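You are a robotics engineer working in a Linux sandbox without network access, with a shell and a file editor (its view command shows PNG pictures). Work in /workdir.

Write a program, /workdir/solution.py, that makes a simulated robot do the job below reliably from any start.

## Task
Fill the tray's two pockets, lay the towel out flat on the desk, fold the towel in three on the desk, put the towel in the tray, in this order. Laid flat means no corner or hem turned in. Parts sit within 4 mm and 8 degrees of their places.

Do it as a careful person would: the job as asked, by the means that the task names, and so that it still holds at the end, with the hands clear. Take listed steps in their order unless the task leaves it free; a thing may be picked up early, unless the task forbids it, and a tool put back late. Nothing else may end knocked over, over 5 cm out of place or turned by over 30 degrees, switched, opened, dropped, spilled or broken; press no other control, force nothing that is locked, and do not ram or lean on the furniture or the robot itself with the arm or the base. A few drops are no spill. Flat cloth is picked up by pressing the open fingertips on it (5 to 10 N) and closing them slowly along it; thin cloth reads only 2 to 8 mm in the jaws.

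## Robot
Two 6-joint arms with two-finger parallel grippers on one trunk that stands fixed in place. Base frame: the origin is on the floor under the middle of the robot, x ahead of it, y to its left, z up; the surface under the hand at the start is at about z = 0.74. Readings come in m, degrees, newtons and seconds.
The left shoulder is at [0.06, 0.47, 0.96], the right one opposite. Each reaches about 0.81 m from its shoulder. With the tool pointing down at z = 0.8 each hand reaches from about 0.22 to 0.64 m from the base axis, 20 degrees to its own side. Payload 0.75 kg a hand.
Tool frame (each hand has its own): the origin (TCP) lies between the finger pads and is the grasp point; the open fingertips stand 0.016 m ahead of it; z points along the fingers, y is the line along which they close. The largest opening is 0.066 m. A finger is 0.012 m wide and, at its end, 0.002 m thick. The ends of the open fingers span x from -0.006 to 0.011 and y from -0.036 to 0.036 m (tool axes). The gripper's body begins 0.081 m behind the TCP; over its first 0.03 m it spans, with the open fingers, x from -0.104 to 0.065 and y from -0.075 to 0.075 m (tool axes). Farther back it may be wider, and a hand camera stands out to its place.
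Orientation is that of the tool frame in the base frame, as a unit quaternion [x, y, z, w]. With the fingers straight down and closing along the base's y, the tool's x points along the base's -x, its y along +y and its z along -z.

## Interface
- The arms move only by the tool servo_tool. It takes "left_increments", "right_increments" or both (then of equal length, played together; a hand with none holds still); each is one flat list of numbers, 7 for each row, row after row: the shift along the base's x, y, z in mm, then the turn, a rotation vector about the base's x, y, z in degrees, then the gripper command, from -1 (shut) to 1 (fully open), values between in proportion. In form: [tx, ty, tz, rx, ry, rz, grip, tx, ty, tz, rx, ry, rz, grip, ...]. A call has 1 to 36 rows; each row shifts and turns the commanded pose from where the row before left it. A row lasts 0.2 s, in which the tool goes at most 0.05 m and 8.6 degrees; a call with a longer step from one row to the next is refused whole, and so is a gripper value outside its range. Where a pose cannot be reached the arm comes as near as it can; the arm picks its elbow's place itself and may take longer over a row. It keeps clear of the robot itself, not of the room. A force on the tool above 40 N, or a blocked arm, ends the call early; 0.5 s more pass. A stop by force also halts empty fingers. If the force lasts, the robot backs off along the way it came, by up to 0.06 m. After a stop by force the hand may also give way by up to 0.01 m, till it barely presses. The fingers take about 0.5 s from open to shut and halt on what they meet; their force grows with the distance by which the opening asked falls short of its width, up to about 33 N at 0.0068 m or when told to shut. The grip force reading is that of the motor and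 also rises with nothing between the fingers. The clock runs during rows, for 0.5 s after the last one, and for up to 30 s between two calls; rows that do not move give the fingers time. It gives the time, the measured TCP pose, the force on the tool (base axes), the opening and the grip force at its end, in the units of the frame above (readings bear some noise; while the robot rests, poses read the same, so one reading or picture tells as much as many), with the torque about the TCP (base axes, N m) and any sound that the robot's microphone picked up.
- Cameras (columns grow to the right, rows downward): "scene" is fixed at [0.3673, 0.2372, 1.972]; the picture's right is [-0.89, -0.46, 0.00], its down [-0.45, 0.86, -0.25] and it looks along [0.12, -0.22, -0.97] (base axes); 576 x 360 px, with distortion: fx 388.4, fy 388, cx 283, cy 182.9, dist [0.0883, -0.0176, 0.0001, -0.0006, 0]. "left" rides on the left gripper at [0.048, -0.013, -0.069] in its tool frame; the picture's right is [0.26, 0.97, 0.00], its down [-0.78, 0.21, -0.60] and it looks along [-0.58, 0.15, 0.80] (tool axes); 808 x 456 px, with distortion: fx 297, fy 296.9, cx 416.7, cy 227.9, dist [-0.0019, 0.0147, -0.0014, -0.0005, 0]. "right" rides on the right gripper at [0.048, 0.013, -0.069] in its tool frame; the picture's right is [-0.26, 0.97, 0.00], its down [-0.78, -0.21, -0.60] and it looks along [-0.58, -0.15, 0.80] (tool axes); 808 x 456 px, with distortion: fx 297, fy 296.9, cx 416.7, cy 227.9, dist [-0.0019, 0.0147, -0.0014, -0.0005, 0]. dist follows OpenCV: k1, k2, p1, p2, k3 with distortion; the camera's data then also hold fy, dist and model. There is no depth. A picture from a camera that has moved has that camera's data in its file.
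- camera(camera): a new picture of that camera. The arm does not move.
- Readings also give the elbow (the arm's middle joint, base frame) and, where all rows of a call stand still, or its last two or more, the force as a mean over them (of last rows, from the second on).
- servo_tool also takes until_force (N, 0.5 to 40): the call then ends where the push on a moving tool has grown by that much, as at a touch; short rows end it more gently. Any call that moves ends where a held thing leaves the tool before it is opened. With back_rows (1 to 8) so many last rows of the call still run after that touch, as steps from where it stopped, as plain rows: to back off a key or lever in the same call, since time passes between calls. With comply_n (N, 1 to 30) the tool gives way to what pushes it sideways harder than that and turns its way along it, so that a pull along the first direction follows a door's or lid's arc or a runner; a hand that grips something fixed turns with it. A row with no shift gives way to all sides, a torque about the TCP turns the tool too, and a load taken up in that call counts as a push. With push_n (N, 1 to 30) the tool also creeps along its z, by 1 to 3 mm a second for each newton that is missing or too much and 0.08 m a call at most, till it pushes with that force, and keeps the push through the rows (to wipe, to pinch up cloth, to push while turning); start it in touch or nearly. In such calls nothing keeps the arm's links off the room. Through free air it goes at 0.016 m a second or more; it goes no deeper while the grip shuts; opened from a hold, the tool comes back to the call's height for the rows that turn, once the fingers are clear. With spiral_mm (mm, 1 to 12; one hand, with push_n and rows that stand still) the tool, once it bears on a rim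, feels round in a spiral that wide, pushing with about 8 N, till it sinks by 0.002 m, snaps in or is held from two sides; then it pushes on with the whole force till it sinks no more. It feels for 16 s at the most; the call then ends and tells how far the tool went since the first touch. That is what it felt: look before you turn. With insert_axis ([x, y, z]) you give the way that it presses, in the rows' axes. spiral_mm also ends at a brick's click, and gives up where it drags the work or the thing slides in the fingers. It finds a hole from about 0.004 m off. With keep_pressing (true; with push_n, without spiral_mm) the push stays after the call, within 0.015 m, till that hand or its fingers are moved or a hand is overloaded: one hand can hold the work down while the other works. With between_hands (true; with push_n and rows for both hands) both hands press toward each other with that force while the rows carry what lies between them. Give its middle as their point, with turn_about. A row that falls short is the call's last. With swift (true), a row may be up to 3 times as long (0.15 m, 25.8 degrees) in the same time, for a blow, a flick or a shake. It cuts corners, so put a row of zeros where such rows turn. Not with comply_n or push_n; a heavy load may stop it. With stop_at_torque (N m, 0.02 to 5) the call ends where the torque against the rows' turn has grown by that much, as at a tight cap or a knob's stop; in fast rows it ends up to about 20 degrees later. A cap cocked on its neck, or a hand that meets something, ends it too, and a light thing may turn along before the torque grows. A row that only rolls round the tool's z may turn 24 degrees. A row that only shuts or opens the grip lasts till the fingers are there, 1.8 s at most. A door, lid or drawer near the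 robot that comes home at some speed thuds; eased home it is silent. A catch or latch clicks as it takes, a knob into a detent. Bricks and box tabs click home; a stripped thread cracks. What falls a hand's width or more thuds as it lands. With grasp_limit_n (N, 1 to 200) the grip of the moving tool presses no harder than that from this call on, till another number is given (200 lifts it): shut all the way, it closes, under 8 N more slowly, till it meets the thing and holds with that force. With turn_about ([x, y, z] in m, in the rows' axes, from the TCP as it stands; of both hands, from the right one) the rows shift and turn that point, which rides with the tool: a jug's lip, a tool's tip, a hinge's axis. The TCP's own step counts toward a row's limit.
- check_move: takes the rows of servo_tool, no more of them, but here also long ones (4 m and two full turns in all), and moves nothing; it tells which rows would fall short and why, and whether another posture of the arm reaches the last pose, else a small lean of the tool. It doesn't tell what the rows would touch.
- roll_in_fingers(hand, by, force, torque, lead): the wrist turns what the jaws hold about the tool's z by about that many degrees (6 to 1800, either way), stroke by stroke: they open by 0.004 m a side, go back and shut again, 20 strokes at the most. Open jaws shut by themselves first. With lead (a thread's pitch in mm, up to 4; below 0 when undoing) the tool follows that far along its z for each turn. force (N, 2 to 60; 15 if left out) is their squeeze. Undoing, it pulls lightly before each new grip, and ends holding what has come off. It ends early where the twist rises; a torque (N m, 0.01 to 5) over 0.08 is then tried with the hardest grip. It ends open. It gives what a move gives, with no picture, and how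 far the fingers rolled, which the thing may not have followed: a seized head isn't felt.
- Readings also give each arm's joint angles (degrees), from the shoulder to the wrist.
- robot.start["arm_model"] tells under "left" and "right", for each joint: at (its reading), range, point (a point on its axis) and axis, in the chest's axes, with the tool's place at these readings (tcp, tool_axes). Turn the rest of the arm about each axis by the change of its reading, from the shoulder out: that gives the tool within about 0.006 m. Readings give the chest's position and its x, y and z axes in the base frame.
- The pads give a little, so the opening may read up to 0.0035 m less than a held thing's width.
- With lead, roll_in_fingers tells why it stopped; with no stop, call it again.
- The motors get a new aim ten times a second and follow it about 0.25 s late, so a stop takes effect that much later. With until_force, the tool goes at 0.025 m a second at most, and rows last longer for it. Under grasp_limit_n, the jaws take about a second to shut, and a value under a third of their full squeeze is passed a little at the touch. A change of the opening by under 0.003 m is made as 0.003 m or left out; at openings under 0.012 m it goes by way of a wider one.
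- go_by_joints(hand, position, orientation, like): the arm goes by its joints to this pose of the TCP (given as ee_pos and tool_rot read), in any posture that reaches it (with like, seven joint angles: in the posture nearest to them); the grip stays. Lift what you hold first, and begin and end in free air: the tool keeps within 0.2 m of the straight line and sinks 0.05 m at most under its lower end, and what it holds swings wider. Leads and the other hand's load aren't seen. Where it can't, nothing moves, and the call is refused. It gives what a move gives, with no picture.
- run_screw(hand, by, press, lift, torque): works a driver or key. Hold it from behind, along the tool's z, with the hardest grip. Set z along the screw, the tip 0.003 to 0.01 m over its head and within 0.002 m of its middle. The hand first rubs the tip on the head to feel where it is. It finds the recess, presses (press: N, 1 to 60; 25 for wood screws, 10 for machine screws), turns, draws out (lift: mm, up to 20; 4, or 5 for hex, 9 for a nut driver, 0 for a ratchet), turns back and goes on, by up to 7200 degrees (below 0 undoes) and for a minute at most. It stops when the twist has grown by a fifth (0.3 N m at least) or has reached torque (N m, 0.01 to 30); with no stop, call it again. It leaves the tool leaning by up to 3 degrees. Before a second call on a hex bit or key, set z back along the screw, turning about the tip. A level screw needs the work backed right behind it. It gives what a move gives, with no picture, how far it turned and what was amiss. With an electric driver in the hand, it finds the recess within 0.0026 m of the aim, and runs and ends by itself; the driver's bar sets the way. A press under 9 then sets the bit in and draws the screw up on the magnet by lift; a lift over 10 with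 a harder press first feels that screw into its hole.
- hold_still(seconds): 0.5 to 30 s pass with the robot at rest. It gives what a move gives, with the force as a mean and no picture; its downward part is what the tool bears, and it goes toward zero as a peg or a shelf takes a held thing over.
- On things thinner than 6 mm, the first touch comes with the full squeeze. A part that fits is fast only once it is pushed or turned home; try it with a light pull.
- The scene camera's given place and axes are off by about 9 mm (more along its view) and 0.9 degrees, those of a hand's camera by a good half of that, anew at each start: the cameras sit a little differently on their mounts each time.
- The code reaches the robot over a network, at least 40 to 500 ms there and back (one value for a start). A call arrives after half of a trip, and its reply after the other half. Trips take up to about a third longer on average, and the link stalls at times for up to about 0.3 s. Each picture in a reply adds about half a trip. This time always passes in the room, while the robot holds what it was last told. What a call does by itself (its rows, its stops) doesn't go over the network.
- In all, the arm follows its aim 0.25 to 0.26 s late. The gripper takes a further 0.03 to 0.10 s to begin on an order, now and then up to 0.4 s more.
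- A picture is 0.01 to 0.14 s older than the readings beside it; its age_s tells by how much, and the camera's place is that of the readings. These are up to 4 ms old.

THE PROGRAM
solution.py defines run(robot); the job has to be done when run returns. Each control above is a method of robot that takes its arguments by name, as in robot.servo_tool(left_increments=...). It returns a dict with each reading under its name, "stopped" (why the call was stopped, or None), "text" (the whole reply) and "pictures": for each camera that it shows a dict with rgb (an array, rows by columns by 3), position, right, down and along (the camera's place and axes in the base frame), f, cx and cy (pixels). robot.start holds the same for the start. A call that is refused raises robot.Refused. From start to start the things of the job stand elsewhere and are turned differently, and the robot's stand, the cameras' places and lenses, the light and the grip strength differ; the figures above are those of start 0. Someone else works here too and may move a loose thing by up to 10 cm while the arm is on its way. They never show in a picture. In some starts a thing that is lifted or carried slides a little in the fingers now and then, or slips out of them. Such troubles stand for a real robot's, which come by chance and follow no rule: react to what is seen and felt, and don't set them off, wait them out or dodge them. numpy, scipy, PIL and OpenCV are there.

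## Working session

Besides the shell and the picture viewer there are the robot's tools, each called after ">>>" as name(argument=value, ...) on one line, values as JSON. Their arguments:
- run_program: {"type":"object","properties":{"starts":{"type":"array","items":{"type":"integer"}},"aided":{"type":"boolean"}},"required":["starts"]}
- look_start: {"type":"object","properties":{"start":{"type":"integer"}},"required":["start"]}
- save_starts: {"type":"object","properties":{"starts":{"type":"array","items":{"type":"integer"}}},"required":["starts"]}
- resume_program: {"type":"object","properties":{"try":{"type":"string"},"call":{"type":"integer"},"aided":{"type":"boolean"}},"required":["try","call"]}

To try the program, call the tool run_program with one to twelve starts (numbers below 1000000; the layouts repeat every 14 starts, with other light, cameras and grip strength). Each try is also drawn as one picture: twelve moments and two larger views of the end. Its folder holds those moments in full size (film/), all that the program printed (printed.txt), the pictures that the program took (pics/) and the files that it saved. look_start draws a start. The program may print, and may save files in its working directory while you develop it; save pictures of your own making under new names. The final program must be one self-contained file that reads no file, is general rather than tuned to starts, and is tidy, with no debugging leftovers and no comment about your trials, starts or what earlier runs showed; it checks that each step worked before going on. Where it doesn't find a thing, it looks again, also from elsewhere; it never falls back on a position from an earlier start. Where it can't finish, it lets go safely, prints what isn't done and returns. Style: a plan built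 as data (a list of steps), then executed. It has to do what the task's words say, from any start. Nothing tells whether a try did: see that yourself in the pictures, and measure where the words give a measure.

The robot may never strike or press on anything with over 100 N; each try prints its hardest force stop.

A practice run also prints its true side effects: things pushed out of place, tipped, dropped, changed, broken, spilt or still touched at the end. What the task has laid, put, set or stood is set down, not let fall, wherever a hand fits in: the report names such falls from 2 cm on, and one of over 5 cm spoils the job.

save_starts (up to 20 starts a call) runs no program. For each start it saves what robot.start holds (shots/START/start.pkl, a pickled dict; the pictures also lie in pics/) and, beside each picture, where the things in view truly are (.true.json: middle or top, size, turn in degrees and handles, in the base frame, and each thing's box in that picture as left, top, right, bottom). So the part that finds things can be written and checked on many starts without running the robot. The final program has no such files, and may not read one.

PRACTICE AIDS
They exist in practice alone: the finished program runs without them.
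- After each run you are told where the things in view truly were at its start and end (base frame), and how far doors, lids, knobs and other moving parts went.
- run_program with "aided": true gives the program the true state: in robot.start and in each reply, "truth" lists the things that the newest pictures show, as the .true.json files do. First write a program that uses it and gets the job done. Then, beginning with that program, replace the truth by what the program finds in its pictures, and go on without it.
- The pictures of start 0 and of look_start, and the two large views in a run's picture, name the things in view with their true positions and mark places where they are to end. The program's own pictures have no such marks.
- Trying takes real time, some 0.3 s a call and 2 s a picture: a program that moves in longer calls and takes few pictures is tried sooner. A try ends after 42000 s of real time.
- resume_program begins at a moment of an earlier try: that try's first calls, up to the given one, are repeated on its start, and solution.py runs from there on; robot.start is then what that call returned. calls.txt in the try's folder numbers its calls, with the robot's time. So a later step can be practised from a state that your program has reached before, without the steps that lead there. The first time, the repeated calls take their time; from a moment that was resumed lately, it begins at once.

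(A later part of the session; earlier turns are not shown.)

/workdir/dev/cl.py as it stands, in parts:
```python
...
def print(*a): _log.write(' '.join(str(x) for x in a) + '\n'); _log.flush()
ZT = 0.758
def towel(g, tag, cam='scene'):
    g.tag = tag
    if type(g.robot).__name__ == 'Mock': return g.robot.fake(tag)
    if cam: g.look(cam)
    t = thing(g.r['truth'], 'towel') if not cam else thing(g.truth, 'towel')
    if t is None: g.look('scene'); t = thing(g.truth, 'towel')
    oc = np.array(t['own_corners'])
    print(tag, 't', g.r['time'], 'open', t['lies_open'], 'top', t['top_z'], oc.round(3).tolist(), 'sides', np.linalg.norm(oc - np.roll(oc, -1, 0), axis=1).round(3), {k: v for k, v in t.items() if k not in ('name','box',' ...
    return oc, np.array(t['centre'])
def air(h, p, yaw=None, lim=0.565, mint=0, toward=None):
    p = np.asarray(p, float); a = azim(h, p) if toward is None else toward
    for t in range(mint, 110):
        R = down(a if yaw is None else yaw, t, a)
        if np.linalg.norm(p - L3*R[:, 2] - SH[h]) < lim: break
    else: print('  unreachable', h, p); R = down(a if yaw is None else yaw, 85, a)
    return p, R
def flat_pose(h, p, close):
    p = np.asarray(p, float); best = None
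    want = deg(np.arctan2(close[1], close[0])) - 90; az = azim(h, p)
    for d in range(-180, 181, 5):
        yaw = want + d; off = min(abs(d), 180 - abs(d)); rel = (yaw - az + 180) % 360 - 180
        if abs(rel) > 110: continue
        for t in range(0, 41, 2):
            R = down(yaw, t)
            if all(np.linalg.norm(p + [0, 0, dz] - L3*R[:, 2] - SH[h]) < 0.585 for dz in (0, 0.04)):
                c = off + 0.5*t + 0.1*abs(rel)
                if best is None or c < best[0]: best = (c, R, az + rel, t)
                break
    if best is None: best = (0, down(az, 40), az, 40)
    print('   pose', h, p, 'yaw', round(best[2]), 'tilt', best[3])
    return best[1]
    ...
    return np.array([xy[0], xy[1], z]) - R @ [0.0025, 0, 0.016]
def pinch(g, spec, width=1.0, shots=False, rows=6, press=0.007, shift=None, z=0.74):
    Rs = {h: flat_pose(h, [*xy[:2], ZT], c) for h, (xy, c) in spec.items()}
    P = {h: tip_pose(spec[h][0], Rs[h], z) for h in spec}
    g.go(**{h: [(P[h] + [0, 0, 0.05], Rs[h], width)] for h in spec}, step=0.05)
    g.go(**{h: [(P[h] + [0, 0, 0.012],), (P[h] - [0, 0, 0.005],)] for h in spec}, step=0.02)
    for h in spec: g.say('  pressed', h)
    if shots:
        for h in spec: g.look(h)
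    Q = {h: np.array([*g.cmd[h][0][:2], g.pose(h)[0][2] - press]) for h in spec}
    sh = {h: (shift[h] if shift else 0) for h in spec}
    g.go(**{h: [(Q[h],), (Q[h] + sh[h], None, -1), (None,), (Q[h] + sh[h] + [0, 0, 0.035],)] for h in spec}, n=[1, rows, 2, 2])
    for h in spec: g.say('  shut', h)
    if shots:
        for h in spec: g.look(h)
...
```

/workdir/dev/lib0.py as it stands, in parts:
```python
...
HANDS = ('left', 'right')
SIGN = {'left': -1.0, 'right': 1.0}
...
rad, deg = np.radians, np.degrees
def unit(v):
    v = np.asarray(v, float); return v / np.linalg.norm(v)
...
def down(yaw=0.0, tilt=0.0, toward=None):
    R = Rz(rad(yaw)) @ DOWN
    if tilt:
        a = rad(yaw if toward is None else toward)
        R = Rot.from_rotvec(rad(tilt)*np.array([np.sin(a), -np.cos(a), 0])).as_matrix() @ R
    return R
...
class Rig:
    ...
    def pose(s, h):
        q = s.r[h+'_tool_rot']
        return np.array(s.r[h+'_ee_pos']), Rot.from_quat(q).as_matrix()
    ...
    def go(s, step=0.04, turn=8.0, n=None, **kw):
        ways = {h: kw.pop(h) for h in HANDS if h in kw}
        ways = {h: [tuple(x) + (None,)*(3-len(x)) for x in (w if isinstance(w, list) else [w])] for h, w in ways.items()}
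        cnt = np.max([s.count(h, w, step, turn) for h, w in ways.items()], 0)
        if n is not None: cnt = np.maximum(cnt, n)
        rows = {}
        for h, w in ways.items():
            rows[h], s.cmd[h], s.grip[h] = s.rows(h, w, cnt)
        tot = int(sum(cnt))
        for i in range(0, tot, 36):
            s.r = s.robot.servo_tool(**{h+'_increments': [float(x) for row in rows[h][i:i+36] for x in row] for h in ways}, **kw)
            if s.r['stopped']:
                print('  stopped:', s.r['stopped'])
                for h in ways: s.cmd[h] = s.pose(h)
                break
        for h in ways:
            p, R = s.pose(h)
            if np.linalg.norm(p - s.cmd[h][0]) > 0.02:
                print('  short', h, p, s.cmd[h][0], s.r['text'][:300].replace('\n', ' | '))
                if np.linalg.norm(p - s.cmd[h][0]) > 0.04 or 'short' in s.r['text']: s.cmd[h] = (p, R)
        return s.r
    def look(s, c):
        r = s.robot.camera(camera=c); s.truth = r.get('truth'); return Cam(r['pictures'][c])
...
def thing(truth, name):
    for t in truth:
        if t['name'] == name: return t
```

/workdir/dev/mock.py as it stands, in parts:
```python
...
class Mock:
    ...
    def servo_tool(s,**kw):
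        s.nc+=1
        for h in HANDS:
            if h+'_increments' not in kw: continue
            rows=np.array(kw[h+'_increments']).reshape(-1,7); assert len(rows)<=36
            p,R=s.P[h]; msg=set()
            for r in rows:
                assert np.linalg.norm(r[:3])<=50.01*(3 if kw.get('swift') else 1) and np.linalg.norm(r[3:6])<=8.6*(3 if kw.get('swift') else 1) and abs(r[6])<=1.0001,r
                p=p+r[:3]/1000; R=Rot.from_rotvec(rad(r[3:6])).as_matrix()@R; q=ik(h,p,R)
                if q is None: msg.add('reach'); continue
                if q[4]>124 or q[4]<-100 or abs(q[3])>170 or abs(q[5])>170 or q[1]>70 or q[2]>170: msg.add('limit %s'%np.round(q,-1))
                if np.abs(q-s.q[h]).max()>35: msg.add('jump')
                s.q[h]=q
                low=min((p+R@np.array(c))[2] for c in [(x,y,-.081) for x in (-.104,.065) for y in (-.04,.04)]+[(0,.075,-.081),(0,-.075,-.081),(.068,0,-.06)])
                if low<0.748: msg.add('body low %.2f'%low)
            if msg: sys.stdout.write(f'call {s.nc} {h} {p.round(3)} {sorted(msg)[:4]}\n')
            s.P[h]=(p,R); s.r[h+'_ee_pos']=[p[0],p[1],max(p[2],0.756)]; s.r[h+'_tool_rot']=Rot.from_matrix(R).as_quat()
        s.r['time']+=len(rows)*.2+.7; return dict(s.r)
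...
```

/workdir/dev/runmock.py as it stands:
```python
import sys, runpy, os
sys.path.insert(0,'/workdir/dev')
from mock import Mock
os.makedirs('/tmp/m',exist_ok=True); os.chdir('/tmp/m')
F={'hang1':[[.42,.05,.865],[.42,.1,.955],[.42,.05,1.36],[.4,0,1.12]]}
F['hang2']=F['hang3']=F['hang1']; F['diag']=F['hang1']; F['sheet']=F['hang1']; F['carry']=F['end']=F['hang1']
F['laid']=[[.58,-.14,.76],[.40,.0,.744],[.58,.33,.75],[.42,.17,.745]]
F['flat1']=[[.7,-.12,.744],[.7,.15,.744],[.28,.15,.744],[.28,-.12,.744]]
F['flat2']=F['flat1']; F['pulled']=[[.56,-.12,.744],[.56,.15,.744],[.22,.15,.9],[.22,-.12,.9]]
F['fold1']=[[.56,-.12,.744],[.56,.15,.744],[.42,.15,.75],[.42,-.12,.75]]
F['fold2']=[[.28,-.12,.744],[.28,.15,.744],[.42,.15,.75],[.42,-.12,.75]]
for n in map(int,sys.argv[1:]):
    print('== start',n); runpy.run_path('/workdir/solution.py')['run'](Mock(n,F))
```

View /workdir/runs/007_start4/film.png

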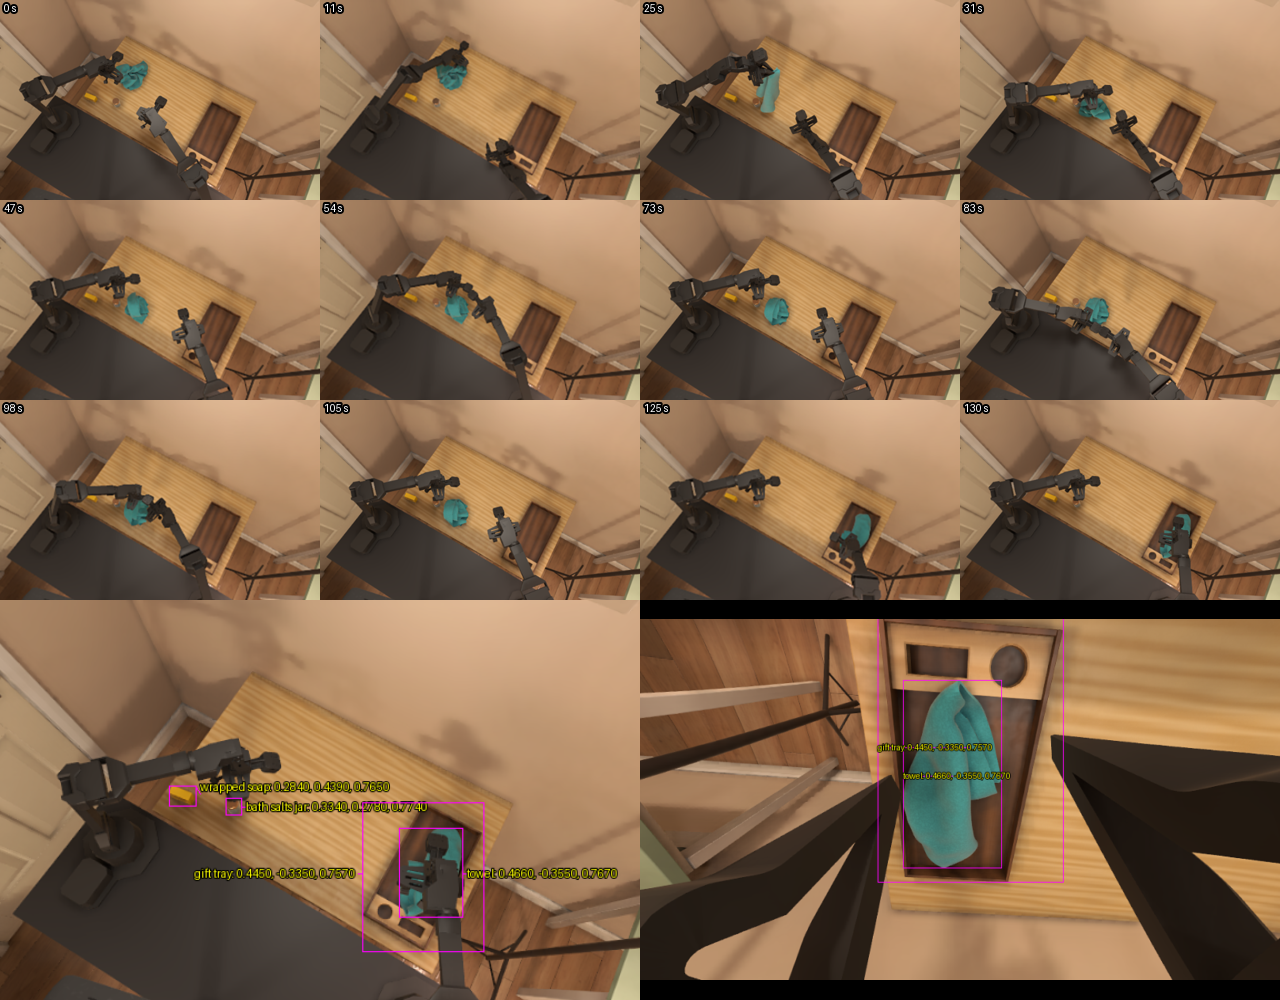

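```bash
cd /workdir
sed -i "s/q\[4\]>124 or q\[4\]<-100 or/q[4]>124 or q[4]<15 or/" dev/mock.py
python - <<'EOF'
s=open('/workdir/dev/lib0.py').read()
s=s.replace("print('  short', h, p, s.cmd[h][0], s.r['text'][:300].replace('\\n', ' | '))","print('  short', h, p, s.cmd[h][0], s.r['text'][s.r['text'].find('chest axes'):][70:400].replace('\\n', ' | '))")
open('/workdir/dev/lib0.py','w').write(s)
EOF
cat > dev/e5.py <<'EOF'
def perp(d): return np.array([-d[1], d[0], 0])
class Fail(Exception): pass
def both(g, pts, ys, step=0.04, yaw=None, n=None, **kw):
    g.go(**{h: [air(h, [x, y, z], None if yaw is None else SIGN[h]*yaw, lim=0.582, **kw) for x, z in pts] for h, y in zip(HANDS, ys)}, step=step, n=n)
def letgo(g, hands=HANDS, to=0.2):
    g.go(**{h: [(None, None, to), (g.cmd[h][0] - 0.04*g.cmd[h][1][:, 2] + [0, 0, 0.03],)] for h in hands}, n=[3, 2])
def sweep(g, d, hands=HANDS, to=-0.2):
    d = np.array(d, float)
    g.go(**{h: [(None, None, to), (g.cmd[h][0] + 0.03*d + [0, 0, 0.003],), (g.cmd[h][0] + 0.04*d + [0, 0, 0.06],)] for h in hands}, n=[2, 3, 2])
def view(g, tag):
    g.go(left=([0.33, 0.2, 1.03], down(-35, -12), 1), right=([0.3, -0.18, 1.03], down(35, -12), 1), step=0.05)
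    g.look('left'); g.look('right'); return towel(g, tag)
def held(g, oc, hands=HANDS):
    for h in hands:
        d = np.linalg.norm(oc - g.pose(h)[0], axis=1).min(); print('   held', h, round(d, 3), g.r[h + '_gripper_width'])
        if d > 0.08: raise Fail(h + ' lost')
def edge_pinch(g, cl, cr, inward, var):
    u = unit((cl - cr)*[1, 1, 0]); v = perp(u); v = v*np.sign(v @ inward)
    if np.linalg.norm(cl - cr) < 0.22: raise Fail('corners close')
    if var == 'corner':
        spec = {'left': (cl + 0.022*unit(v - u), perp(unit(v - u))), 'right': (cr + 0.022*unit(v + u), perp(unit(v + u)))}
        pinch(g, spec, shots=True); yaw = 45 if inward[0] > 0 else -45
    else:
        depth, width, still = var
        half = 0.033*(width + 1)/2
        spec = {'left': (cl - 0.015*u + (depth - half)*v, v), 'right': (cr + 0.015*u + (depth - half)*v, v)}
        pinch(g, spec, width=width, shots=True, shift={h: v*half*still for h in HANDS}, mint=12); yaw = 90
    return np.linalg.norm(g.pose('left')[0] - g.pose('right')[0]), yaw
def run(robot):
    try: main(robot)
    except Fail as e: print('FAIL', e)
    except Exception: print(traceback.format_exc())
def main(robot):
    g = Rig(robot)
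    var = random.choice([(0.02, 0.0, 1.0), (0.035, 0.5, 1.0), (0.025, 0.5, 0.0), 'corner']); print('VAR', var)
    t = thing(robot.start['truth'], 'towel'); oc = np.array(t['own_corners']); m = np.array(t['centre'])
    x0 = thing(robot.start['truth'], 'desk')['top'][0] - 0.3
    A = oc[2]; d = unit((m - A)*[1, 1, 0])
    g.go(right=([0.3, -0.3, 1.0], down(40)), step=0.05)
    pinch(g, {'left': (A + 0.022*d, perp(d))})
    g.go(left=[air('left', p) for p in ([0.52, 0.2, 1.1], [0.42, 0.05, 1.3], [0.36, -0.08, 1.27])], step=0.05)
    g.go(left=[air('left', p) for p in ([0.36, -0.08, 1.26], [0.39, 0.02, 1.21], [0.45, 0.15, 1.11], [0.53, 0.30, 0.96])], n=[4, 1, 1, 1], step=0.05)
    g.go(right=([0.33, -0.08, 0.95], down(50, -10)), step=0.05); g.look('right'); oc, m = towel(g, 'tail')
    C = oc[0]; d = unit((m - C)*[1, 1, 0])
    pinch(g, {'right': (C + 0.015*d, perp(d))})
    xs = max(x0 + 0.08, 0.29); ys = (0.22, -0.19)
    g.go(left=air('left', [0.42, 0.24, 1.05]), right=air('right', [0.36, -0.08, 1.0]), step=0.05)
    both(g, [(xs, 1.03), (xs, 1.01)], ys, n=[1, 3]); oc, m = towel(g, 'diag'); held(g, oc)
    both(g, [(xs + 0.08, 0.96), (xs + 0.2, 0.88), (xs + 0.3, 0.81)], ys)
    g.go(right=(None, None, 0.5), n=[2])
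    g.go(right=[air('right', g.cmd['right'][0] + [-0.03, 0, 0.1]), ([0.33, -0.05, 1.0], down(40, -10), 1)], step=0.05)
    g.look('right'); oc, m = towel(g, 'laid')
    B = oc[3]; d = unit(unit((oc[2] - B)*[1, 1, 0]) + unit((oc[0] - B)*[1, 1, 0]))
    pinch(g, {'right': (B + 0.022*d, perp(d))})
    yc = 0.01; ys = (yc + 0.11, yc - 0.11)
    g.go(left=air('left', [0.5, 0.2, 1.0], mint=10), right=air('right', [0.42, 0.0, 1.0], mint=10), step=0.05)
    xs = max(x0 + 0.03, 0.24)
    both(g, [(0.38, 1.2), (xs, 1.18), (xs, 1.17)], ys, n=[1, 1, 3], step=0.05, mint=15); oc, m = towel(g, 'sheet'); held(g, oc)
    both(g, [(xs + 0.07, 1.13), (xs + 0.2, 1.02), (xs + 0.36, 0.86), (0.68, 0.78)], ys, mint=15)
    letgo(g); oc, m = view(g, 'flat1')
    near = oc[np.argsort(oc[:, 0])[:2]]; cl, cr = near[np.argsort(-near[:, 1])]
    w, yaw = edge_pinch(g, cl, cr, np.array([1., 0, 0]), var); ys = (yc + w/2, yc - w/2)
    both(g, [(0.36, 0.95), (0.55, 1.18), (0.68, 1.18), (0.68, 1.165)], ys, yaw=yaw, step=0.05, mint=15, n=[1, 1, 1, 3]); oc, m = towel(g, 'sheet2'); held(g, oc)
    both(g, [(0.62, 1.125), (0.5, 1.0), (0.35, 0.84), (max(0.275, x0 + 0.035), 0.77)], ys, yaw=yaw, mint=15)
    g.look('left'); sweep(g, [-1, 0, 0]); oc, m = view(g, 'flat2')
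    o = np.argsort(oc[:, 0]); near = oc[o[:2]]; cl, cr = near[np.argsort(-near[:, 1])]; fi = o[2:]
    Lt = oc[fi, 0].mean() - near[:, 0].mean()
    w, yaw = edge_pinch(g, cl, cr, np.array([1., 0, 0]), var); ys = (yc + w/2, yc - w/2)
    both(g, [(0.27, 0.85), (0.24, 0.93)], ys, yaw=yaw, mint=15); oc, m = towel(g, 'pulled'); held(g, oc)
    xf = oc[fi, 0].mean(); xt = xf - Lt/3 - 0.015; xc = xf - 2*Lt/3
    both(g, [(xc, 0.89), (xc + 0.07, 0.86), (xt - 0.02, 0.80), (xt, 0.775)], ys, yaw=yaw, step=0.03, mint=15)
    g.look('left'); sweep(g, [1, 0, 0]); oc, m = view(g, 'fold1')
    far = oc[fi]; cl, cr = far[np.argsort(-far[:, 1])]; xf = far[:, 0].mean()
    if var == 'corner': var = (0.025, 0.2, 0.5)
    w, yaw = edge_pinch(g, cl, cr, np.array([-1., 0, 0]), var); ym = far[:, 1].mean(); ys = (ym + w/2, ym - w/2)
    r = Lt/3 - 0.015; xc = xf - Lt/3
    both(g, [(xc + r*np.cos(a), 0.765 + 0.016*a/np.pi + 0.9*r*np.sin(a)) for a in rad([30, 60, 90, 120, 150, 180])], ys, yaw=90, mint=15)
    g.look('left'); sweep(g, [-1, 0, 0]); oc, m = view(g, 'fold2')
    e = np.array([xc - Lt/6, oc[:, 1].min() + 0.012, 0.74])
    pinch(g, {'right': (e, np.array([0, 1., 0]))}, shots=True)
    g.go(right=[air('right', [e[0], e[1] + 0.08, 0.92], 0), air('right', [e[0], e[1] + 0.04, 1.08], 0)], left=[([0.3, 0.24, 1.0], down(-45, 10)), (None,)]); g.look('left'); towel(g, 'carry')
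    T = np.array(thing(robot.start['truth'], 'tray')['top'])
    g.go(right=[air('right', [T[0] + 0.13, T[1], 1.08], 90, toward=30)], left=([0.36, -0.02, 1.0], down(-70, 10)), step=0.05)
    g.go(right=[air('right', [T[0] + a, T[1], z], 90, toward=30) for a, z in ((0.14, 1.035), (0.1, 0.99), (-0.03, 0.89), (-0.13, 0.785))], step=0.03)
    g.look('left'); letgo(g, ('right',), -0.1)
    g.go(right=([T[0] - 0.15, T[1], 1.0], down(20, -10), 1), step=0.05); g.look('right'); towel(g, 'end')
EOF
python - <<'EOF'
s=open('/workdir/dev/cl.py').read()
s=s.replace("def flat_pose(h, p, close):","def flat_pose(h, p, close, mint=0):").replace("for t in range(0, 41, 2):","for t in range(mint, 41, 2):")
s=s.replace("shift=None, z=0.74):","shift=None, z=0.74, mint=0):").replace("flat_pose(h, [*xy[:2], ZT], c)","flat_pose(h, [*xy[:2], ZT], c, mint)")
s=s.replace("(Q[h] + sh[h] + [0, 0, 0.035],)]","(Q[h] + sh[h] + [0, 0, 0.045],)]")
s=s.replace(""", {k: v for k, v in t.items() if k not in ('name','box','lies_open','top_z','own_corners','corners','centre')})""",")")
open('/workdir/dev/cl.py','w').write(s)
s=open('/workdir/dev/runmock.py').read()
s=s.replace("F['laid']=[[.58,-.14,.76],[.40,.0,.744],[.58,.33,.75],[.42,.17,.745]]","F['tail']=[[.36,-.06,.744],[.40,.0,.744],[.53,.30,.96],[.42,.17,.8]]\nF['diag']=[[.29,-.19,1.01],[.29,.0,.8],[.29,.22,1.01],[.29,.1,.8]]\nF['sheet']=[[.24,-.1,1.17],[.29,.0,.8],[.24,.12,1.17],[.29,.1,.8]]\nF['sheet2']=[[.68,-.1,1.17],[.29,.0,.8],[.68,.12,1.17],[.29,.1,.8]]\nF['laid']=[[.58,-.2,.76],[.38,-.08,.744],[.58,.22,.8],[.38,.09,.745]]")
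open('/workdir/dev/runmock.py','w').write(s)
EOF
cat dev/lib0.py dev/cl.py dev/e5.py > solution.py; python dev/runmock.py 1 7 4 | grep -v "t="; tail -3 /tmp/m/log.txt | cut -c1-200
```

```text
== start 1
== start 7
== start 4
   pose right [ 0.35  -0.108  0.758] yaw 0 tilt 0
  pressed t 105.09999999999997 right [np.float64(0.35249999999999976), np.float64(-0.10800000000000023), 0.756] cmd [ 0.3525 -0.108   0.751 ] F [-1.6, -0.8, -0.4] w 0.0661 0.1 q [62.9, 30.7, 0.0, 51.5
  shut t 107.99999999999997 right [np.float64(0.35249999999999976), np.float64(-0.10800000000000023), np.float64(0.7940000000000023)] cmd [ 0.3525 -0.108   0.794 ] F [-1.6, -0.8, -0.4] w 0.0661 0.1 q 
```

>>> run_program(starts=[1,2,3,4,6,7,8,9], aided=true)

```text
start 1: the program ran to its end; ended at 49 s after 26 calls; force stops 0; side effects: gt towel is still touched; picture: runs/008_start1/film.png
truly, at the start (base frame, m): bath salts jar middle [0.286, 0.282, 0.773], turned -143.0 degrees; wrapped soap middle [0.426, 0.446, 0.765], turned 98.0 degrees; towel middle [0.536, 0.324, 0.759], its own corners [[0.538, 0.388, 0.743], [0.437, 0.311, 0.743], [0.636, 0.196, 0.743], [0.548, 0.436, 0.765]], 30% lying open; desk top [0.499, 0.01, 0.74], turned -90.0 degrees; tray top [0.478, -0.335, 0.745], turned -90.0 degrees; gift tray middle [0.445, -0.335, 0.757], turned -90.0 degrees
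truly, at the end (base frame, m): bath salts jar middle [0.286, 0.282, 0.773], turned -143.0 degrees; wrapped soap middle [0.426, 0.446, 0.765], turned 98.0 degrees; towel middle [0.226, 0.133, 0.947], its own corners [[0.212, 0.128, 0.743], [0.18, 0.045, 0.81], [0.251, 0.095, 1.174], [0.304, 0.201, 0.964]], 11% lying open; desk top [0.499, 0.01, 0.74], turned -90.0 degrees; tray top [0.478, -0.335, 0.745], turned -90.0 degrees

start 2: the program ran to its end; ended at 76 s after 41 calls; force stops 0; side effects: gt towel is still touched; picture: runs/008_start2/film.png
truly, at the start (base frame, m): bath salts jar middle [0.344, 0.301, 0.773], turned 113.0 degrees; wrapped soap middle [0.343, 0.421, 0.765], turned -51.0 degrees; towel middle [0.55, 0.367, 0.759], its own corners [[0.528, 0.442, 0.743], [0.452, 0.323, 0.743], [0.695, 0.299, 0.743], [0.498, 0.439, 0.76]], 31% lying open; desk top [0.499, 0.01, 0.74], turned -90.0 degrees; tray top [0.478, -0.335, 0.745], turned -90.0 degrees; gift tray middle [0.445, -0.335, 0.757], turned -90.0 degrees
truly, at the end (base frame, m): bath salts jar middle [0.344, 0.301, 0.773], turned 113.0 degrees; wrapped soap middle [0.343, 0.421, 0.765], turned -51.0 degrees; towel middle [0.704, 0.137, 0.908], its own corners [[0.692, 0.207, 0.928], [0.702, 0.149, 1.142], [0.764, 0.241, 0.774], [0.675, 0.043, 0.743]], 14% lying open; tray top [0.478, -0.335, 0.745], turned -90.0 degrees

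start 3: the program ran to its end; ended at 65 s after 26 calls; force stops 0; side effects: gt towel is still touched; picture: runs/008_start3/film.png
truly, at the start (base frame, m): bath salts jar middle [0.403, 0.402, 0.773], turned -59.0 degrees; wrapped soap middle [0.3, 0.389, 0.765], turned -1.0 degrees; towel middle [0.549, 0.274, 0.759], its own corners [[0.556, 0.348, 0.743], [0.448, 0.266, 0.743], [0.645, 0.129, 0.743], [0.597, 0.386, 0.757]], 33% lying open; desk top [0.499, 0.01, 0.74], turned -90.0 degrees; tray top [0.478, -0.335, 0.745], turned -90.0 degrees; gift tray middle [0.445, -0.335, 0.757], turned -90.0 degrees
truly, at the end (base frame, m): bath salts jar middle [0.403, 0.402, 0.773], turned -59.0 degrees; wrapped soap middle [0.3, 0.389, 0.765], turned -1.0 degrees; towel middle [0.216, 0.004, 1.032], its own corners [[0.25, -0.083, 0.838], [0.119, -0.111, 1.043], [0.255, 0.073, 1.155], [0.24, 0.179, 0.942]], 17% lying open; desk top [0.499, 0.01, 0.74], turned -90.0 degrees; tray top [0.478, -0.335, 0.745], turned -90.0 degrees

start 4: the program ran to its end; ended at 54 s after 26 calls; force stops 0; side effects: gt towel is still touched; picture: runs/008_start4/film.png
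truly, at the start (base frame, m): bath salts jar middle [0.334, 0.278, 0.773], turned 91.0 degrees; wrapped soap middle [0.284, 0.439, 0.765], turned 98.0 degrees; towel middle [0.552, 0.306, 0.76], its own corners [[0.52, 0.36, 0.743], [0.475, 0.242, 0.743], [0.687, 0.297, 0.743], [0.484, 0.371, 0.745]], 27% lying open; desk top [0.499, 0.01, 0.74], turned -90.0 degrees; tray top [0.478, -0.335, 0.745], turned -90.0 degrees; gift tray middle [0.445, -0.335, 0.757], turned -90.0 degrees
truly, at the end (base frame, m): bath salts jar middle [0.334, 0.278, 0.773], turned 91.0 degrees; wrapped soap middle [0.284, 0.439, 0.765], turned 98.0 degrees; towel middle [0.219, 0.132, 0.941], its own corners [[0.171, 0.132, 0.729], [0.219, 0.068, 0.784], [0.26, 0.099, 1.145], [0.211, 0.098, 0.96]], 8% lying open; desk top [0.499, 0.01, 0.74], turned -90.0 degrees; tray top [0.478, -0.335, 0.745], turned -90.0 degrees

start 6: the program ran to its end; ended at 191 s after 93 calls; force stops 0; side effects: none; picture: runs/008_start6/film.png
truly, at the start (base frame, m): bath salts jar middle [0.374, 0.338, 0.773], turned -149.0 degrees; wrapped soap middle [0.351, 0.402, 0.765], turned 5.0 degrees; towel middle [0.549, 0.338, 0.759], its own corners [[0.559, 0.406, 0.743], [0.448, 0.333, 0.743], [0.635, 0.191, 0.743], [0.592, 0.44, 0.753]], 32% lying open; desk top [0.499, 0.01, 0.74], turned -90.0 degrees; tray top [0.478, -0.335, 0.745], turned -90.0 degrees; gift tray middle [0.445, -0.335, 0.757], turned -90.0 degrees
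truly, at the end (base frame, m): bath salts jar middle [0.374, 0.338, 0.773], turned -149.0 degrees; wrapped soap middle [0.351, 0.402, 0.765], turned 5.0 degrees; towel middle [0.465, -0.324, 0.758], its own corners [[0.364, -0.318, 0.767], [0.575, -0.271, 0.748], [0.584, -0.388, 0.748], [0.317, -0.401, 0.772]], 33% lying open; desk top [0.499, 0.01, 0.74], turned -90.0 degrees; tray top [0.478, -0.335, 0.745], turned -90.0 degrees; gift tray middle [0.445, -0.335, 0.757], turned -90.0 degrees

start 7: the program ran to its end; ended at 149 s after 93 calls; force stops 0; side effects: none; picture: runs/008_start7/film.png
truly, at the start (base frame, m): bath salts jar middle [0.226, 0.287, 0.773], turned -133.0 degrees; wrapped soap middle [0.308, 0.324, 0.765], turned -34.0 degrees; towel middle [0.487, 0.305, 0.76], its own corners [[0.51, 0.372, 0.743], [0.387, 0.316, 0.743], [0.574, 0.177, 0.743], [0.484, 0.396, 0.76]], 29% lying open; desk top [0.449, 0.01, 0.74], turned -90.0 degrees; tray top [0.428, -0.335, 0.745], turned -90.0 degrees; gift tray middle [0.395, -0.335, 0.757], turned -90.0 degrees
truly, at the end (base frame, m): bath salts jar middle [0.226, 0.287, 0.773], turned -133.0 degrees; wrapped soap middle [0.308, 0.324, 0.765], turned -34.0 degrees; towel middle [0.393, -0.334, 0.764], its own corners [[0.277, -0.308, 0.768], [0.528, -0.299, 0.748], [0.448, -0.395, 0.748], [0.268, -0.423, 0.773]], 28% lying open; desk top [0.449, 0.01, 0.74], turned -90.0 degrees; tray top [0.428, -0.335, 0.745], turned -90.0 degrees; gift tray middle [0.395, -0.335, 0.757], turned -90.0 degrees

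start 8: the program ran to its end; ended at 123 s after 57 calls; force stops 0; side effects: gt towel is still touched; picture: runs/008_start8/film.png
truly, at the start (base frame, m): bath salts jar middle [0.268, 0.32, 0.773], turned 138.0 degrees; wrapped soap middle [0.344, 0.433, 0.765], turned 58.0 degrees; towel middle [0.458, 0.356, 0.758], its own corners [[0.379, 0.374, 0.743], [0.36, 0.32, 0.744], [0.596, 0.259, 0.743], [0.465, 0.484, 0.743]], 33% lying open; desk top [0.449, 0.01, 0.74], turned -90.0 degrees; tray top [0.428, -0.335, 0.745], turned -90.0 degrees; gift tray middle [0.395, -0.335, 0.757], turned -90.0 degrees
truly, at the end (base frame, m): bath salts jar middle [0.268, 0.32, 0.773], turned 138.0 degrees; wrapped soap middle [0.344, 0.433, 0.765], turned 58.0 degrees; towel middle [0.391, 0.055, 0.766], its own corners [[0.166, -0.043, 0.743], [0.242, 0.148, 0.918], [0.6, 0.181, 0.743], [0.58, -0.096, 0.749]], 88% lying open; desk top [0.449, 0.01, 0.74], turned -90.0 degrees; tray top [0.428, -0.335, 0.745], turned -90.0 degrees; gift tray middle [0.395, -0.335, 0.757], turned -90.0 degrees

start 9: the program ran to its end; ended at 148 s after 93 calls; force stops 0; side effects: none; picture: runs/008_start9/film.png
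truly, at the start (base frame, m): bath salts jar middle [0.301, 0.316, 0.773], turned -104.0 degrees; wrapped soap middle [0.394, 0.422, 0.765], turned 32.0 degrees; towel middle [0.533, 0.283, 0.76], its own corners [[0.529, 0.35, 0.743], [0.438, 0.253, 0.743], [0.641, 0.15, 0.743], [0.583, 0.395, 0.754]], 30% lying open; desk top [0.499, 0.01, 0.74], turned -90.0 degrees; tray top [0.478, -0.335, 0.745], turned -90.0 degrees; gift tray middle [0.445, -0.335, 0.757], turned -90.0 degrees
truly, at the end (base frame, m): bath salts jar middle [0.301, 0.316, 0.773], turned -104.0 degrees; wrapped soap middle [0.394, 0.422, 0.765], turned 32.0 degrees; towel middle [0.437, -0.335, 0.759], its own corners [[0.318, -0.313, 0.783], [0.546, -0.307, 0.748], [0.574, -0.39, 0.748], [0.313, -0.425, 0.775]], 33% lying open; desk top [0.499, 0.01, 0.74], turned -90.0 degrees; tray top [0.478, -0.335, 0.745], turned -90.0 degrees; gift tray middle [0.445, -0.335, 0.757], turned -90.0 degrees
```

```bash
cd /workdir; for s in 1 2 3 4 6 7 8 9; do echo "== $s"; grep -E "^(VAR|tail|diag|laid|sheet|flat|fold|pulled|carry|end|FAIL|Trace|  stopped)" runs/008_start$s/log.txt | cut -c1-190; done
```

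```text
== 1
VAR (0.025, 0.5, 0.0)
tail t 19.1 open 0.27 top 0.972 [[0.405, 0.055, 0.748], [0.363, 0.143, 0.743], [0.551, 0.293, 0.959], [0.528, 0.335, 0.75]] sides [0.098 0.323 0.214 0.306]
diag t 29.3 open 0.22 top 1.022 [[0.278, -0.184, 1.006], [0.241, -0.048, 0.791], [0.304, 0.201, 1.01], [0.288, 0.141, 0.831]] sides [0.257 0.338 0.189 0.369]
laid t 36.1 open 0.61 top 0.815 [[0.645, -0.182, 0.745], [0.393, -0.074, 0.748], [0.604, 0.205, 0.805], [0.441, 0.127, 0.743]] sides [0.274 0.354 0.191 0.37 ]
  stopped: stopped in row 11 (right hand): the held thing left the tool; the commanded pose is now the measured one
sheet t 48.5 open 0.1 top 1.174 [[0.21, 0.132, 0.743], [0.179, 0.026, 0.817], [0.251, 0.095, 1.174], [0.308, 0.175, 0.96]] sides [0.133 0.371 0.235 0.242]
FAIL right lost
== 2
VAR (0.02, 0.0, 1.0)
tail t 19.1 open 0.29 top 0.956 [[0.336, -0.016, 0.762], [0.51, 0.162, 0.769], [0.547, 0.297, 0.948], [0.52, 0.307, 0.743]] sides [0.249 0.227 0.207 0.372]
diag t 34.7 open 0.19 top 1.02 [[0.273, -0.202, 1.003], [0.31, -0.073, 0.783], [0.304, 0.203, 0.998], [0.288, 0.132, 0.808]] sides [0.258 0.35  0.203 0.387]
laid t 41.7 open 0.56 top 0.798 [[0.644, -0.216, 0.754], [0.406, -0.091, 0.743], [0.601, 0.212, 0.791], [0.41, 0.116, 0.743]] sides [0.269 0.364 0.219 0.406]
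sheet t 54.3 open 0.12 top 1.166 [[0.264, -0.106, 0.776], [0.266, 0.17, 0.802], [0.251, 0.092, 1.161], [0.232, -0.097, 1.151]] sides [0.277 0.368 0.19  0.376]
flat1 t 62.8 open 0.92 top 0.769 [[0.316, -0.115, 0.743], [0.325, 0.164, 0.743], [0.69, 0.155, 0.758], [0.731, -0.091, 0.75]] sides [0.279 0.365 0.25  0.416]
sheet2 t 75.3 open 0.14 top 1.153 [[0.69, 0.206, 0.929], [0.702, 0.149, 1.143], [0.764, 0.241, 0.775], [0.675, 0.043, 0.743]] sides [0.222 0.384 0.219 0.248]
FAIL right lost
== 3
VAR (0.025, 0.5, 0.0)
tail t 24.2 open 0.28 top 0.97 [[0.413, 0.085, 0.743], [0.447, 0.148, 0.75], [0.559, 0.287, 0.939], [0.456, 0.255, 0.751]] sides [0.072 0.26  0.217 0.176]
diag t 40.0 open 0.23 top 1.023 [[0.287, -0.196, 0.998], [0.241, -0.028, 0.789], [0.311, 0.194, 0.991], [0.312, 0.166, 0.833]] sides [0.272 0.308 0.16  0.399]
laid t 47.4 open 0.49 top 0.814 [[0.629, -0.174, 0.743], [0.381, -0.052, 0.743], [0.613, 0.203, 0.783], [0.453, 0.134, 0.743]] sides [0.276 0.347 0.179 0.355]
sheet t 64.5 open 0.16 top 1.173 [[0.25, -0.073, 0.838], [0.108, -0.102, 1.051], [0.255, 0.073, 1.155], [0.241, 0.182, 0.942]] sides [0.258 0.251 0.24  0.276]
FAIL right lost
== 4
VAR (0.02, 0.0, 1.0)
tail t 18.9 open 0.29 top 0.963 [[0.418, 0.035, 0.743], [0.463, 0.092, 0.748], [0.546, 0.306, 0.934], [0.457, 0.225, 0.775]] sides [0.073 0.295 0.199 0.197]
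diag t 30.6 open 0.3 top 1.016 [[0.277, -0.186, 1.005], [0.332, -0.131, 0.959], [0.309, 0.218, 0.99], [0.205, 0.153, 0.832]] sides [0.09  0.351 0.2   0.387]
laid t 37.5 open 0.51 top 0.808 [[0.627, -0.2, 0.747], [0.652, -0.124, 0.743], [0.598, 0.226, 0.78], [0.396, 0.117, 0.743]] sides [0.08  0.356 0.232 0.392]
sheet t 53.6 open 0.08 top 1.167 [[0.171, 0.132, 0.728], [0.226, 0.076, 0.783], [0.26, 0.099, 1.144], [0.199, 0.095, 0.96]] sides [0.096 0.363 0.194 0.237]
FAIL right lost
== 6
VAR corner
tail t 21.1 open 0.36 top 0.976 [[0.372, 0.039, 0.746], [0.454, 0.099, 0.749], [0.548, 0.296, 0.944], [0.473, 0.377, 0.75]] sides [0.102 0.293 0.223 0.353]
diag t 38.3 open 0.29 top 1.023 [[0.286, -0.19, 1.007], [0.339, -0.111, 0.953], [0.312, 0.208, 0.992], [0.284, 0.159, 0.802]] sides [0.109 0.323 0.198 0.405]
laid t 46.8 open 0.47 top 0.818 [[0.622, -0.199, 0.752], [0.604, -0.116, 0.743], [0.602, 0.211, 0.789], [0.393, 0.132, 0.743]] sides [0.085 0.33  0.228 0.403]
sheet t 61.6 open 0.1 top 1.169 [[0.254, -0.09, 0.79], [0.202, 0.167, 0.83], [0.261, 0.092, 1.154], [0.236, -0.093, 1.151]] sides [0.265 0.338 0.187 0.361]
flat1 t 76.5 open 0.73 top 0.777 [[0.374, -0.097, 0.743], [0.379, 0.18, 0.743], [0.654, 0.161, 0.755], [0.677, -0.097, 0.755]] sides [0.277 0.276 0.259 0.303]
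sheet2 t 97.0 open 0.12 top 1.172 [[0.687, -0.116, 1.143], [0.692, 0.12, 1.136], [0.694, 0.12, 0.769], [0.707, -0.154, 0.797]] sides [0.236 0.367 0.276 0.349]
flat2 t 106.8 open 0.99 top 0.751 [[0.26, -0.126, 0.743], [0.262, 0.144, 0.744], [0.677, 0.132, 0.743], [0.667, -0.147, 0.75]] sides [0.27  0.415 0.279 0.408]
pulled t 124.6 open 0.73 top 0.928 [[0.23, -0.122, 0.905], [0.234, 0.137, 0.907], [0.545, 0.145, 0.743], [0.547, -0.133, 0.75]] sides [0.259 0.352 0.278 0.353]
fold1 t 137.7 open 0.61 top 0.759 [[0.463, -0.125, 0.754], [0.461, 0.147, 0.75], [0.545, 0.145, 0.743], [0.547, -0.133, 0.75]] sides [0.272 0.084 0.278 0.084]
fold2 t 158.4 open 0.33 top 0.776 [[0.377, -0.127, 0.754], [0.369, 0.146, 0.754], [0.273, 0.142, 0.743], [0.269, -0.133, 0.745]] sides [0.273 0.097 0.275 0.109]
carry t 171.0 open 0.09 top 1.077 [[0.359, -0.099, 1.057], [0.353, -0.046, 0.785], [0.309, -0.078, 0.798], [0.278, -0.104, 1.069]] sides [0.277 0.056 0.274 0.082]
end t 189.8 open 0.33 top 0.79 [[0.364, -0.318, 0.767], [0.575, -0.271, 0.748], [0.584, -0.388, 0.748], [0.317, -0.401, 0.772]] sides [0.217 0.117 0.268 0.096]
== 7
VAR (0.035, 0.5, 1.0)
tail t 18.8 open 0.37 top 0.953 [[0.319, 0.004, 0.743], [0.435, 0.146, 0.743], [0.552, 0.298, 0.953], [0.539, 0.339, 0.743]] sides [0.183 0.284 0.214 0.401]
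diag t 34.5 open 0.17 top 1.014 [[0.28, -0.194, 0.998], [0.273, -0.075, 0.782], [0.313, 0.211, 1.003], [0.309, 0.154, 0.805]] sides [0.247 0.364 0.206 0.399]
laid t 41.6 open 0.55 top 0.802 [[0.611, -0.208, 0.757], [0.388, -0.082, 0.743], [0.606, 0.215, 0.802], [0.405, 0.146, 0.744]] sides [0.257 0.373 0.22  0.41 ]
sheet t 54.6 open 0.16 top 1.177 [[0.276, -0.156, 0.81], [0.241, 0.098, 0.781], [0.254, 0.1, 1.17], [0.236, -0.09, 1.149]] sides [0.258 0.389 0.192 0.348]
flat1 t 68.7 open 0.97 top 0.76 [[0.339, -0.152, 0.745], [0.327, 0.128, 0.744], [0.731, 0.157, 0.743], [0.747, -0.094, 0.758]] sides [0.28  0.405 0.252 0.412]
sheet2 t 81.3 open 0.12 top 1.16 [[0.702, -0.121, 1.147], [0.697, 0.138, 1.138], [0.686, 0.119, 0.754], [0.719, -0.15, 0.784]] sides [0.259 0.385 0.273 0.365]
flat2 t 90.3 open 1.0 top 0.751 [[0.255, -0.13, 0.743], [0.255, 0.144, 0.743], [0.671, 0.148, 0.743], [0.666, -0.128, 0.75]] sides [0.274 0.416 0.276 0.411]
pulled t 101.0 open 0.75 top 0.922 [[0.241, -0.129, 0.908], [0.241, 0.15, 0.907], [0.547, 0.151, 0.743], [0.544, -0.124, 0.75]] sides [0.279 0.347 0.275 0.342]
fold1 t 109.0 open 0.65 top 0.761 [[0.429, -0.125, 0.761], [0.429, 0.148, 0.756], [0.547, 0.151, 0.743], [0.544, -0.124, 0.75]] sides [0.273 0.119 0.275 0.116]
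fold2 t 126.1 open 0.34 top 0.774 [[0.37, -0.126, 0.754], [0.364, 0.148, 0.755], [0.26, 0.154, 0.747], [0.254, -0.121, 0.743]] sides [0.274 0.104 0.275 0.117]
carry t 137.0 open 0.1 top 1.079 [[0.345, -0.083, 1.067], [0.379, -0.048, 0.799], [0.28, -0.061, 0.805], [0.288, -0.122, 1.056]] sides [0.272 0.1   0.258 0.07 ]
end t 148.8 open 0.28 top 0.801 [[0.277, -0.308, 0.768], [0.528, -0.299, 0.748], [0.448, -0.395, 0.748], [0.268, -0.423, 0.773]] sides [0.252 0.125 0.184 0.115]
== 8
VAR (0.025, 0.5, 0.0)
tail t 19.9 open 0.39 top 0.961 [[0.38, 0.023, 0.743], [0.458, 0.135, 0.743], [0.55, 0.297, 0.949], [0.517, 0.329, 0.743]] sides [0.136 0.278 0.211 0.335]
diag t 32.1 open 0.22 top 1.02 [[0.28, -0.189, 1.007], [0.308, -0.116, 0.896], [0.31, 0.206, 1.0], [0.282, 0.146, 0.797]] sides [0.136 0.338 0.214 0.395]
laid t 39.1 open 0.51 top 0.809 [[0.595, -0.2, 0.744], [0.534, -0.115, 0.743], [0.608, 0.211, 0.794], [0.389, 0.123, 0.744]] sides [0.105 0.338 0.241 0.383]
sheet t 61.8 open 0.14 top 1.166 [[0.25, -0.107, 0.782], [0.238, 0.135, 0.791], [0.257, 0.092, 1.16], [0.232, -0.095, 1.154]] sides [0.242 0.372 0.189 0.373]
flat1 t 75.4 open 0.91 top 0.777 [[0.317, -0.108, 0.745], [0.344, 0.169, 0.744], [0.719, 0.152, 0.752], [0.732, -0.096, 0.749]] sides [0.278 0.375 0.248 0.415]
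sheet2 t 95.0 open 0.1 top 1.161 [[0.697, -0.129, 1.148], [0.691, 0.14, 1.147], [0.717, 0.099, 0.743], [0.708, -0.168, 0.777]] sides [0.269 0.407 0.269 0.373]
flat2 t 104.2 open 1.0 top 0.751 [[0.253, -0.131, 0.743], [0.268, 0.146, 0.743], [0.685, 0.119, 0.743], [0.665, -0.159, 0.749]] sides [0.277 0.418 0.279 0.413]
pulled t 122.2 open 0.88 top 0.918 [[0.166, -0.043, 0.743], [0.242, 0.148, 0.918], [0.6, 0.181, 0.743], [0.58, -0.096, 0.749]] sides [0.27  0.4   0.278 0.417]
FAIL right lost
== 9
VAR (0.02, 0.0, 1.0)
tail t 23.9 open 0.29 top 0.98 [[0.394, 0.071, 0.744], [0.462, 0.169, 0.743], [0.55, 0.296, 0.948], [0.552, 0.292, 0.757]] sides [0.119 0.257 0.191 0.272]
diag t 35.6 open 0.22 top 1.028 [[0.292, -0.19, 1.006], [0.318, -0.075, 0.86], [0.311, 0.205, 0.997], [0.274, 0.162, 0.809]] sides [0.188 0.312 0.196 0.404]
laid t 42.5 open 0.42 top 0.82 [[0.601, -0.192, 0.744], [0.479, -0.084, 0.745], [0.604, 0.213, 0.791], [0.397, 0.145, 0.743]] sides [0.163 0.325 0.223 0.394]
sheet t 60.8 open 0.16 top 1.179 [[0.275, -0.101, 0.806], [0.209, 0.117, 0.821], [0.256, 0.087, 1.157], [0.232, -0.096, 1.152]] sides [0.228 0.341 0.185 0.349]
flat1 t 69.8 open 0.82 top 0.77 [[0.346, -0.098, 0.749], [0.376, 0.173, 0.743], [0.691, 0.166, 0.761], [0.679, -0.102, 0.751]] sides [0.273 0.316 0.268 0.333]
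sheet2 t 82.2 open 0.13 top 1.148 [[0.697, -0.107, 1.143], [0.691, 0.133, 1.146], [0.76, 0.128, 0.743], [0.691, -0.135, 0.759]] sides [0.24  0.409 0.272 0.385]
flat2 t 90.8 open 1.0 top 0.749 [[0.271, -0.127, 0.749], [0.269, 0.149, 0.743], [0.686, 0.155, 0.743], [0.682, -0.124, 0.747]] sides [0.276 0.417 0.279 0.411]
pulled t 100.6 open 0.79 top 0.918 [[0.246, -0.131, 0.914], [0.238, 0.139, 0.918], [0.566, 0.152, 0.743], [0.564, -0.125, 0.748]] sides [0.27  0.372 0.277 0.359]
fold1 t 108.7 open 0.65 top 0.759 [[0.454, -0.12, 0.753], [0.438, 0.147, 0.75], [0.566, 0.152, 0.743], [0.564, -0.125, 0.748]] sides [0.267 0.128 0.277 0.11 ]
fold2 t 124.8 open 0.34 top 0.774 [[0.38, -0.12, 0.761], [0.384, 0.15, 0.754], [0.285, 0.15, 0.744], [0.279, -0.123, 0.745]] sides [0.27  0.1   0.273 0.102]
carry t 135.6 open 0.13 top 1.083 [[0.371, -0.084, 1.063], [0.397, 0.0, 0.813], [0.309, -0.042, 0.8], [0.313, -0.121, 1.034]] sides [0.265 0.098 0.247 0.075]
end t 147.4 open 0.33 top 0.803 [[0.318, -0.313, 0.783], [0.546, -0.307, 0.748], [0.574, -0.39, 0.748], [0.313, -0.425, 0.775]] sides [0.231 0.088 0.265 0.112]
```

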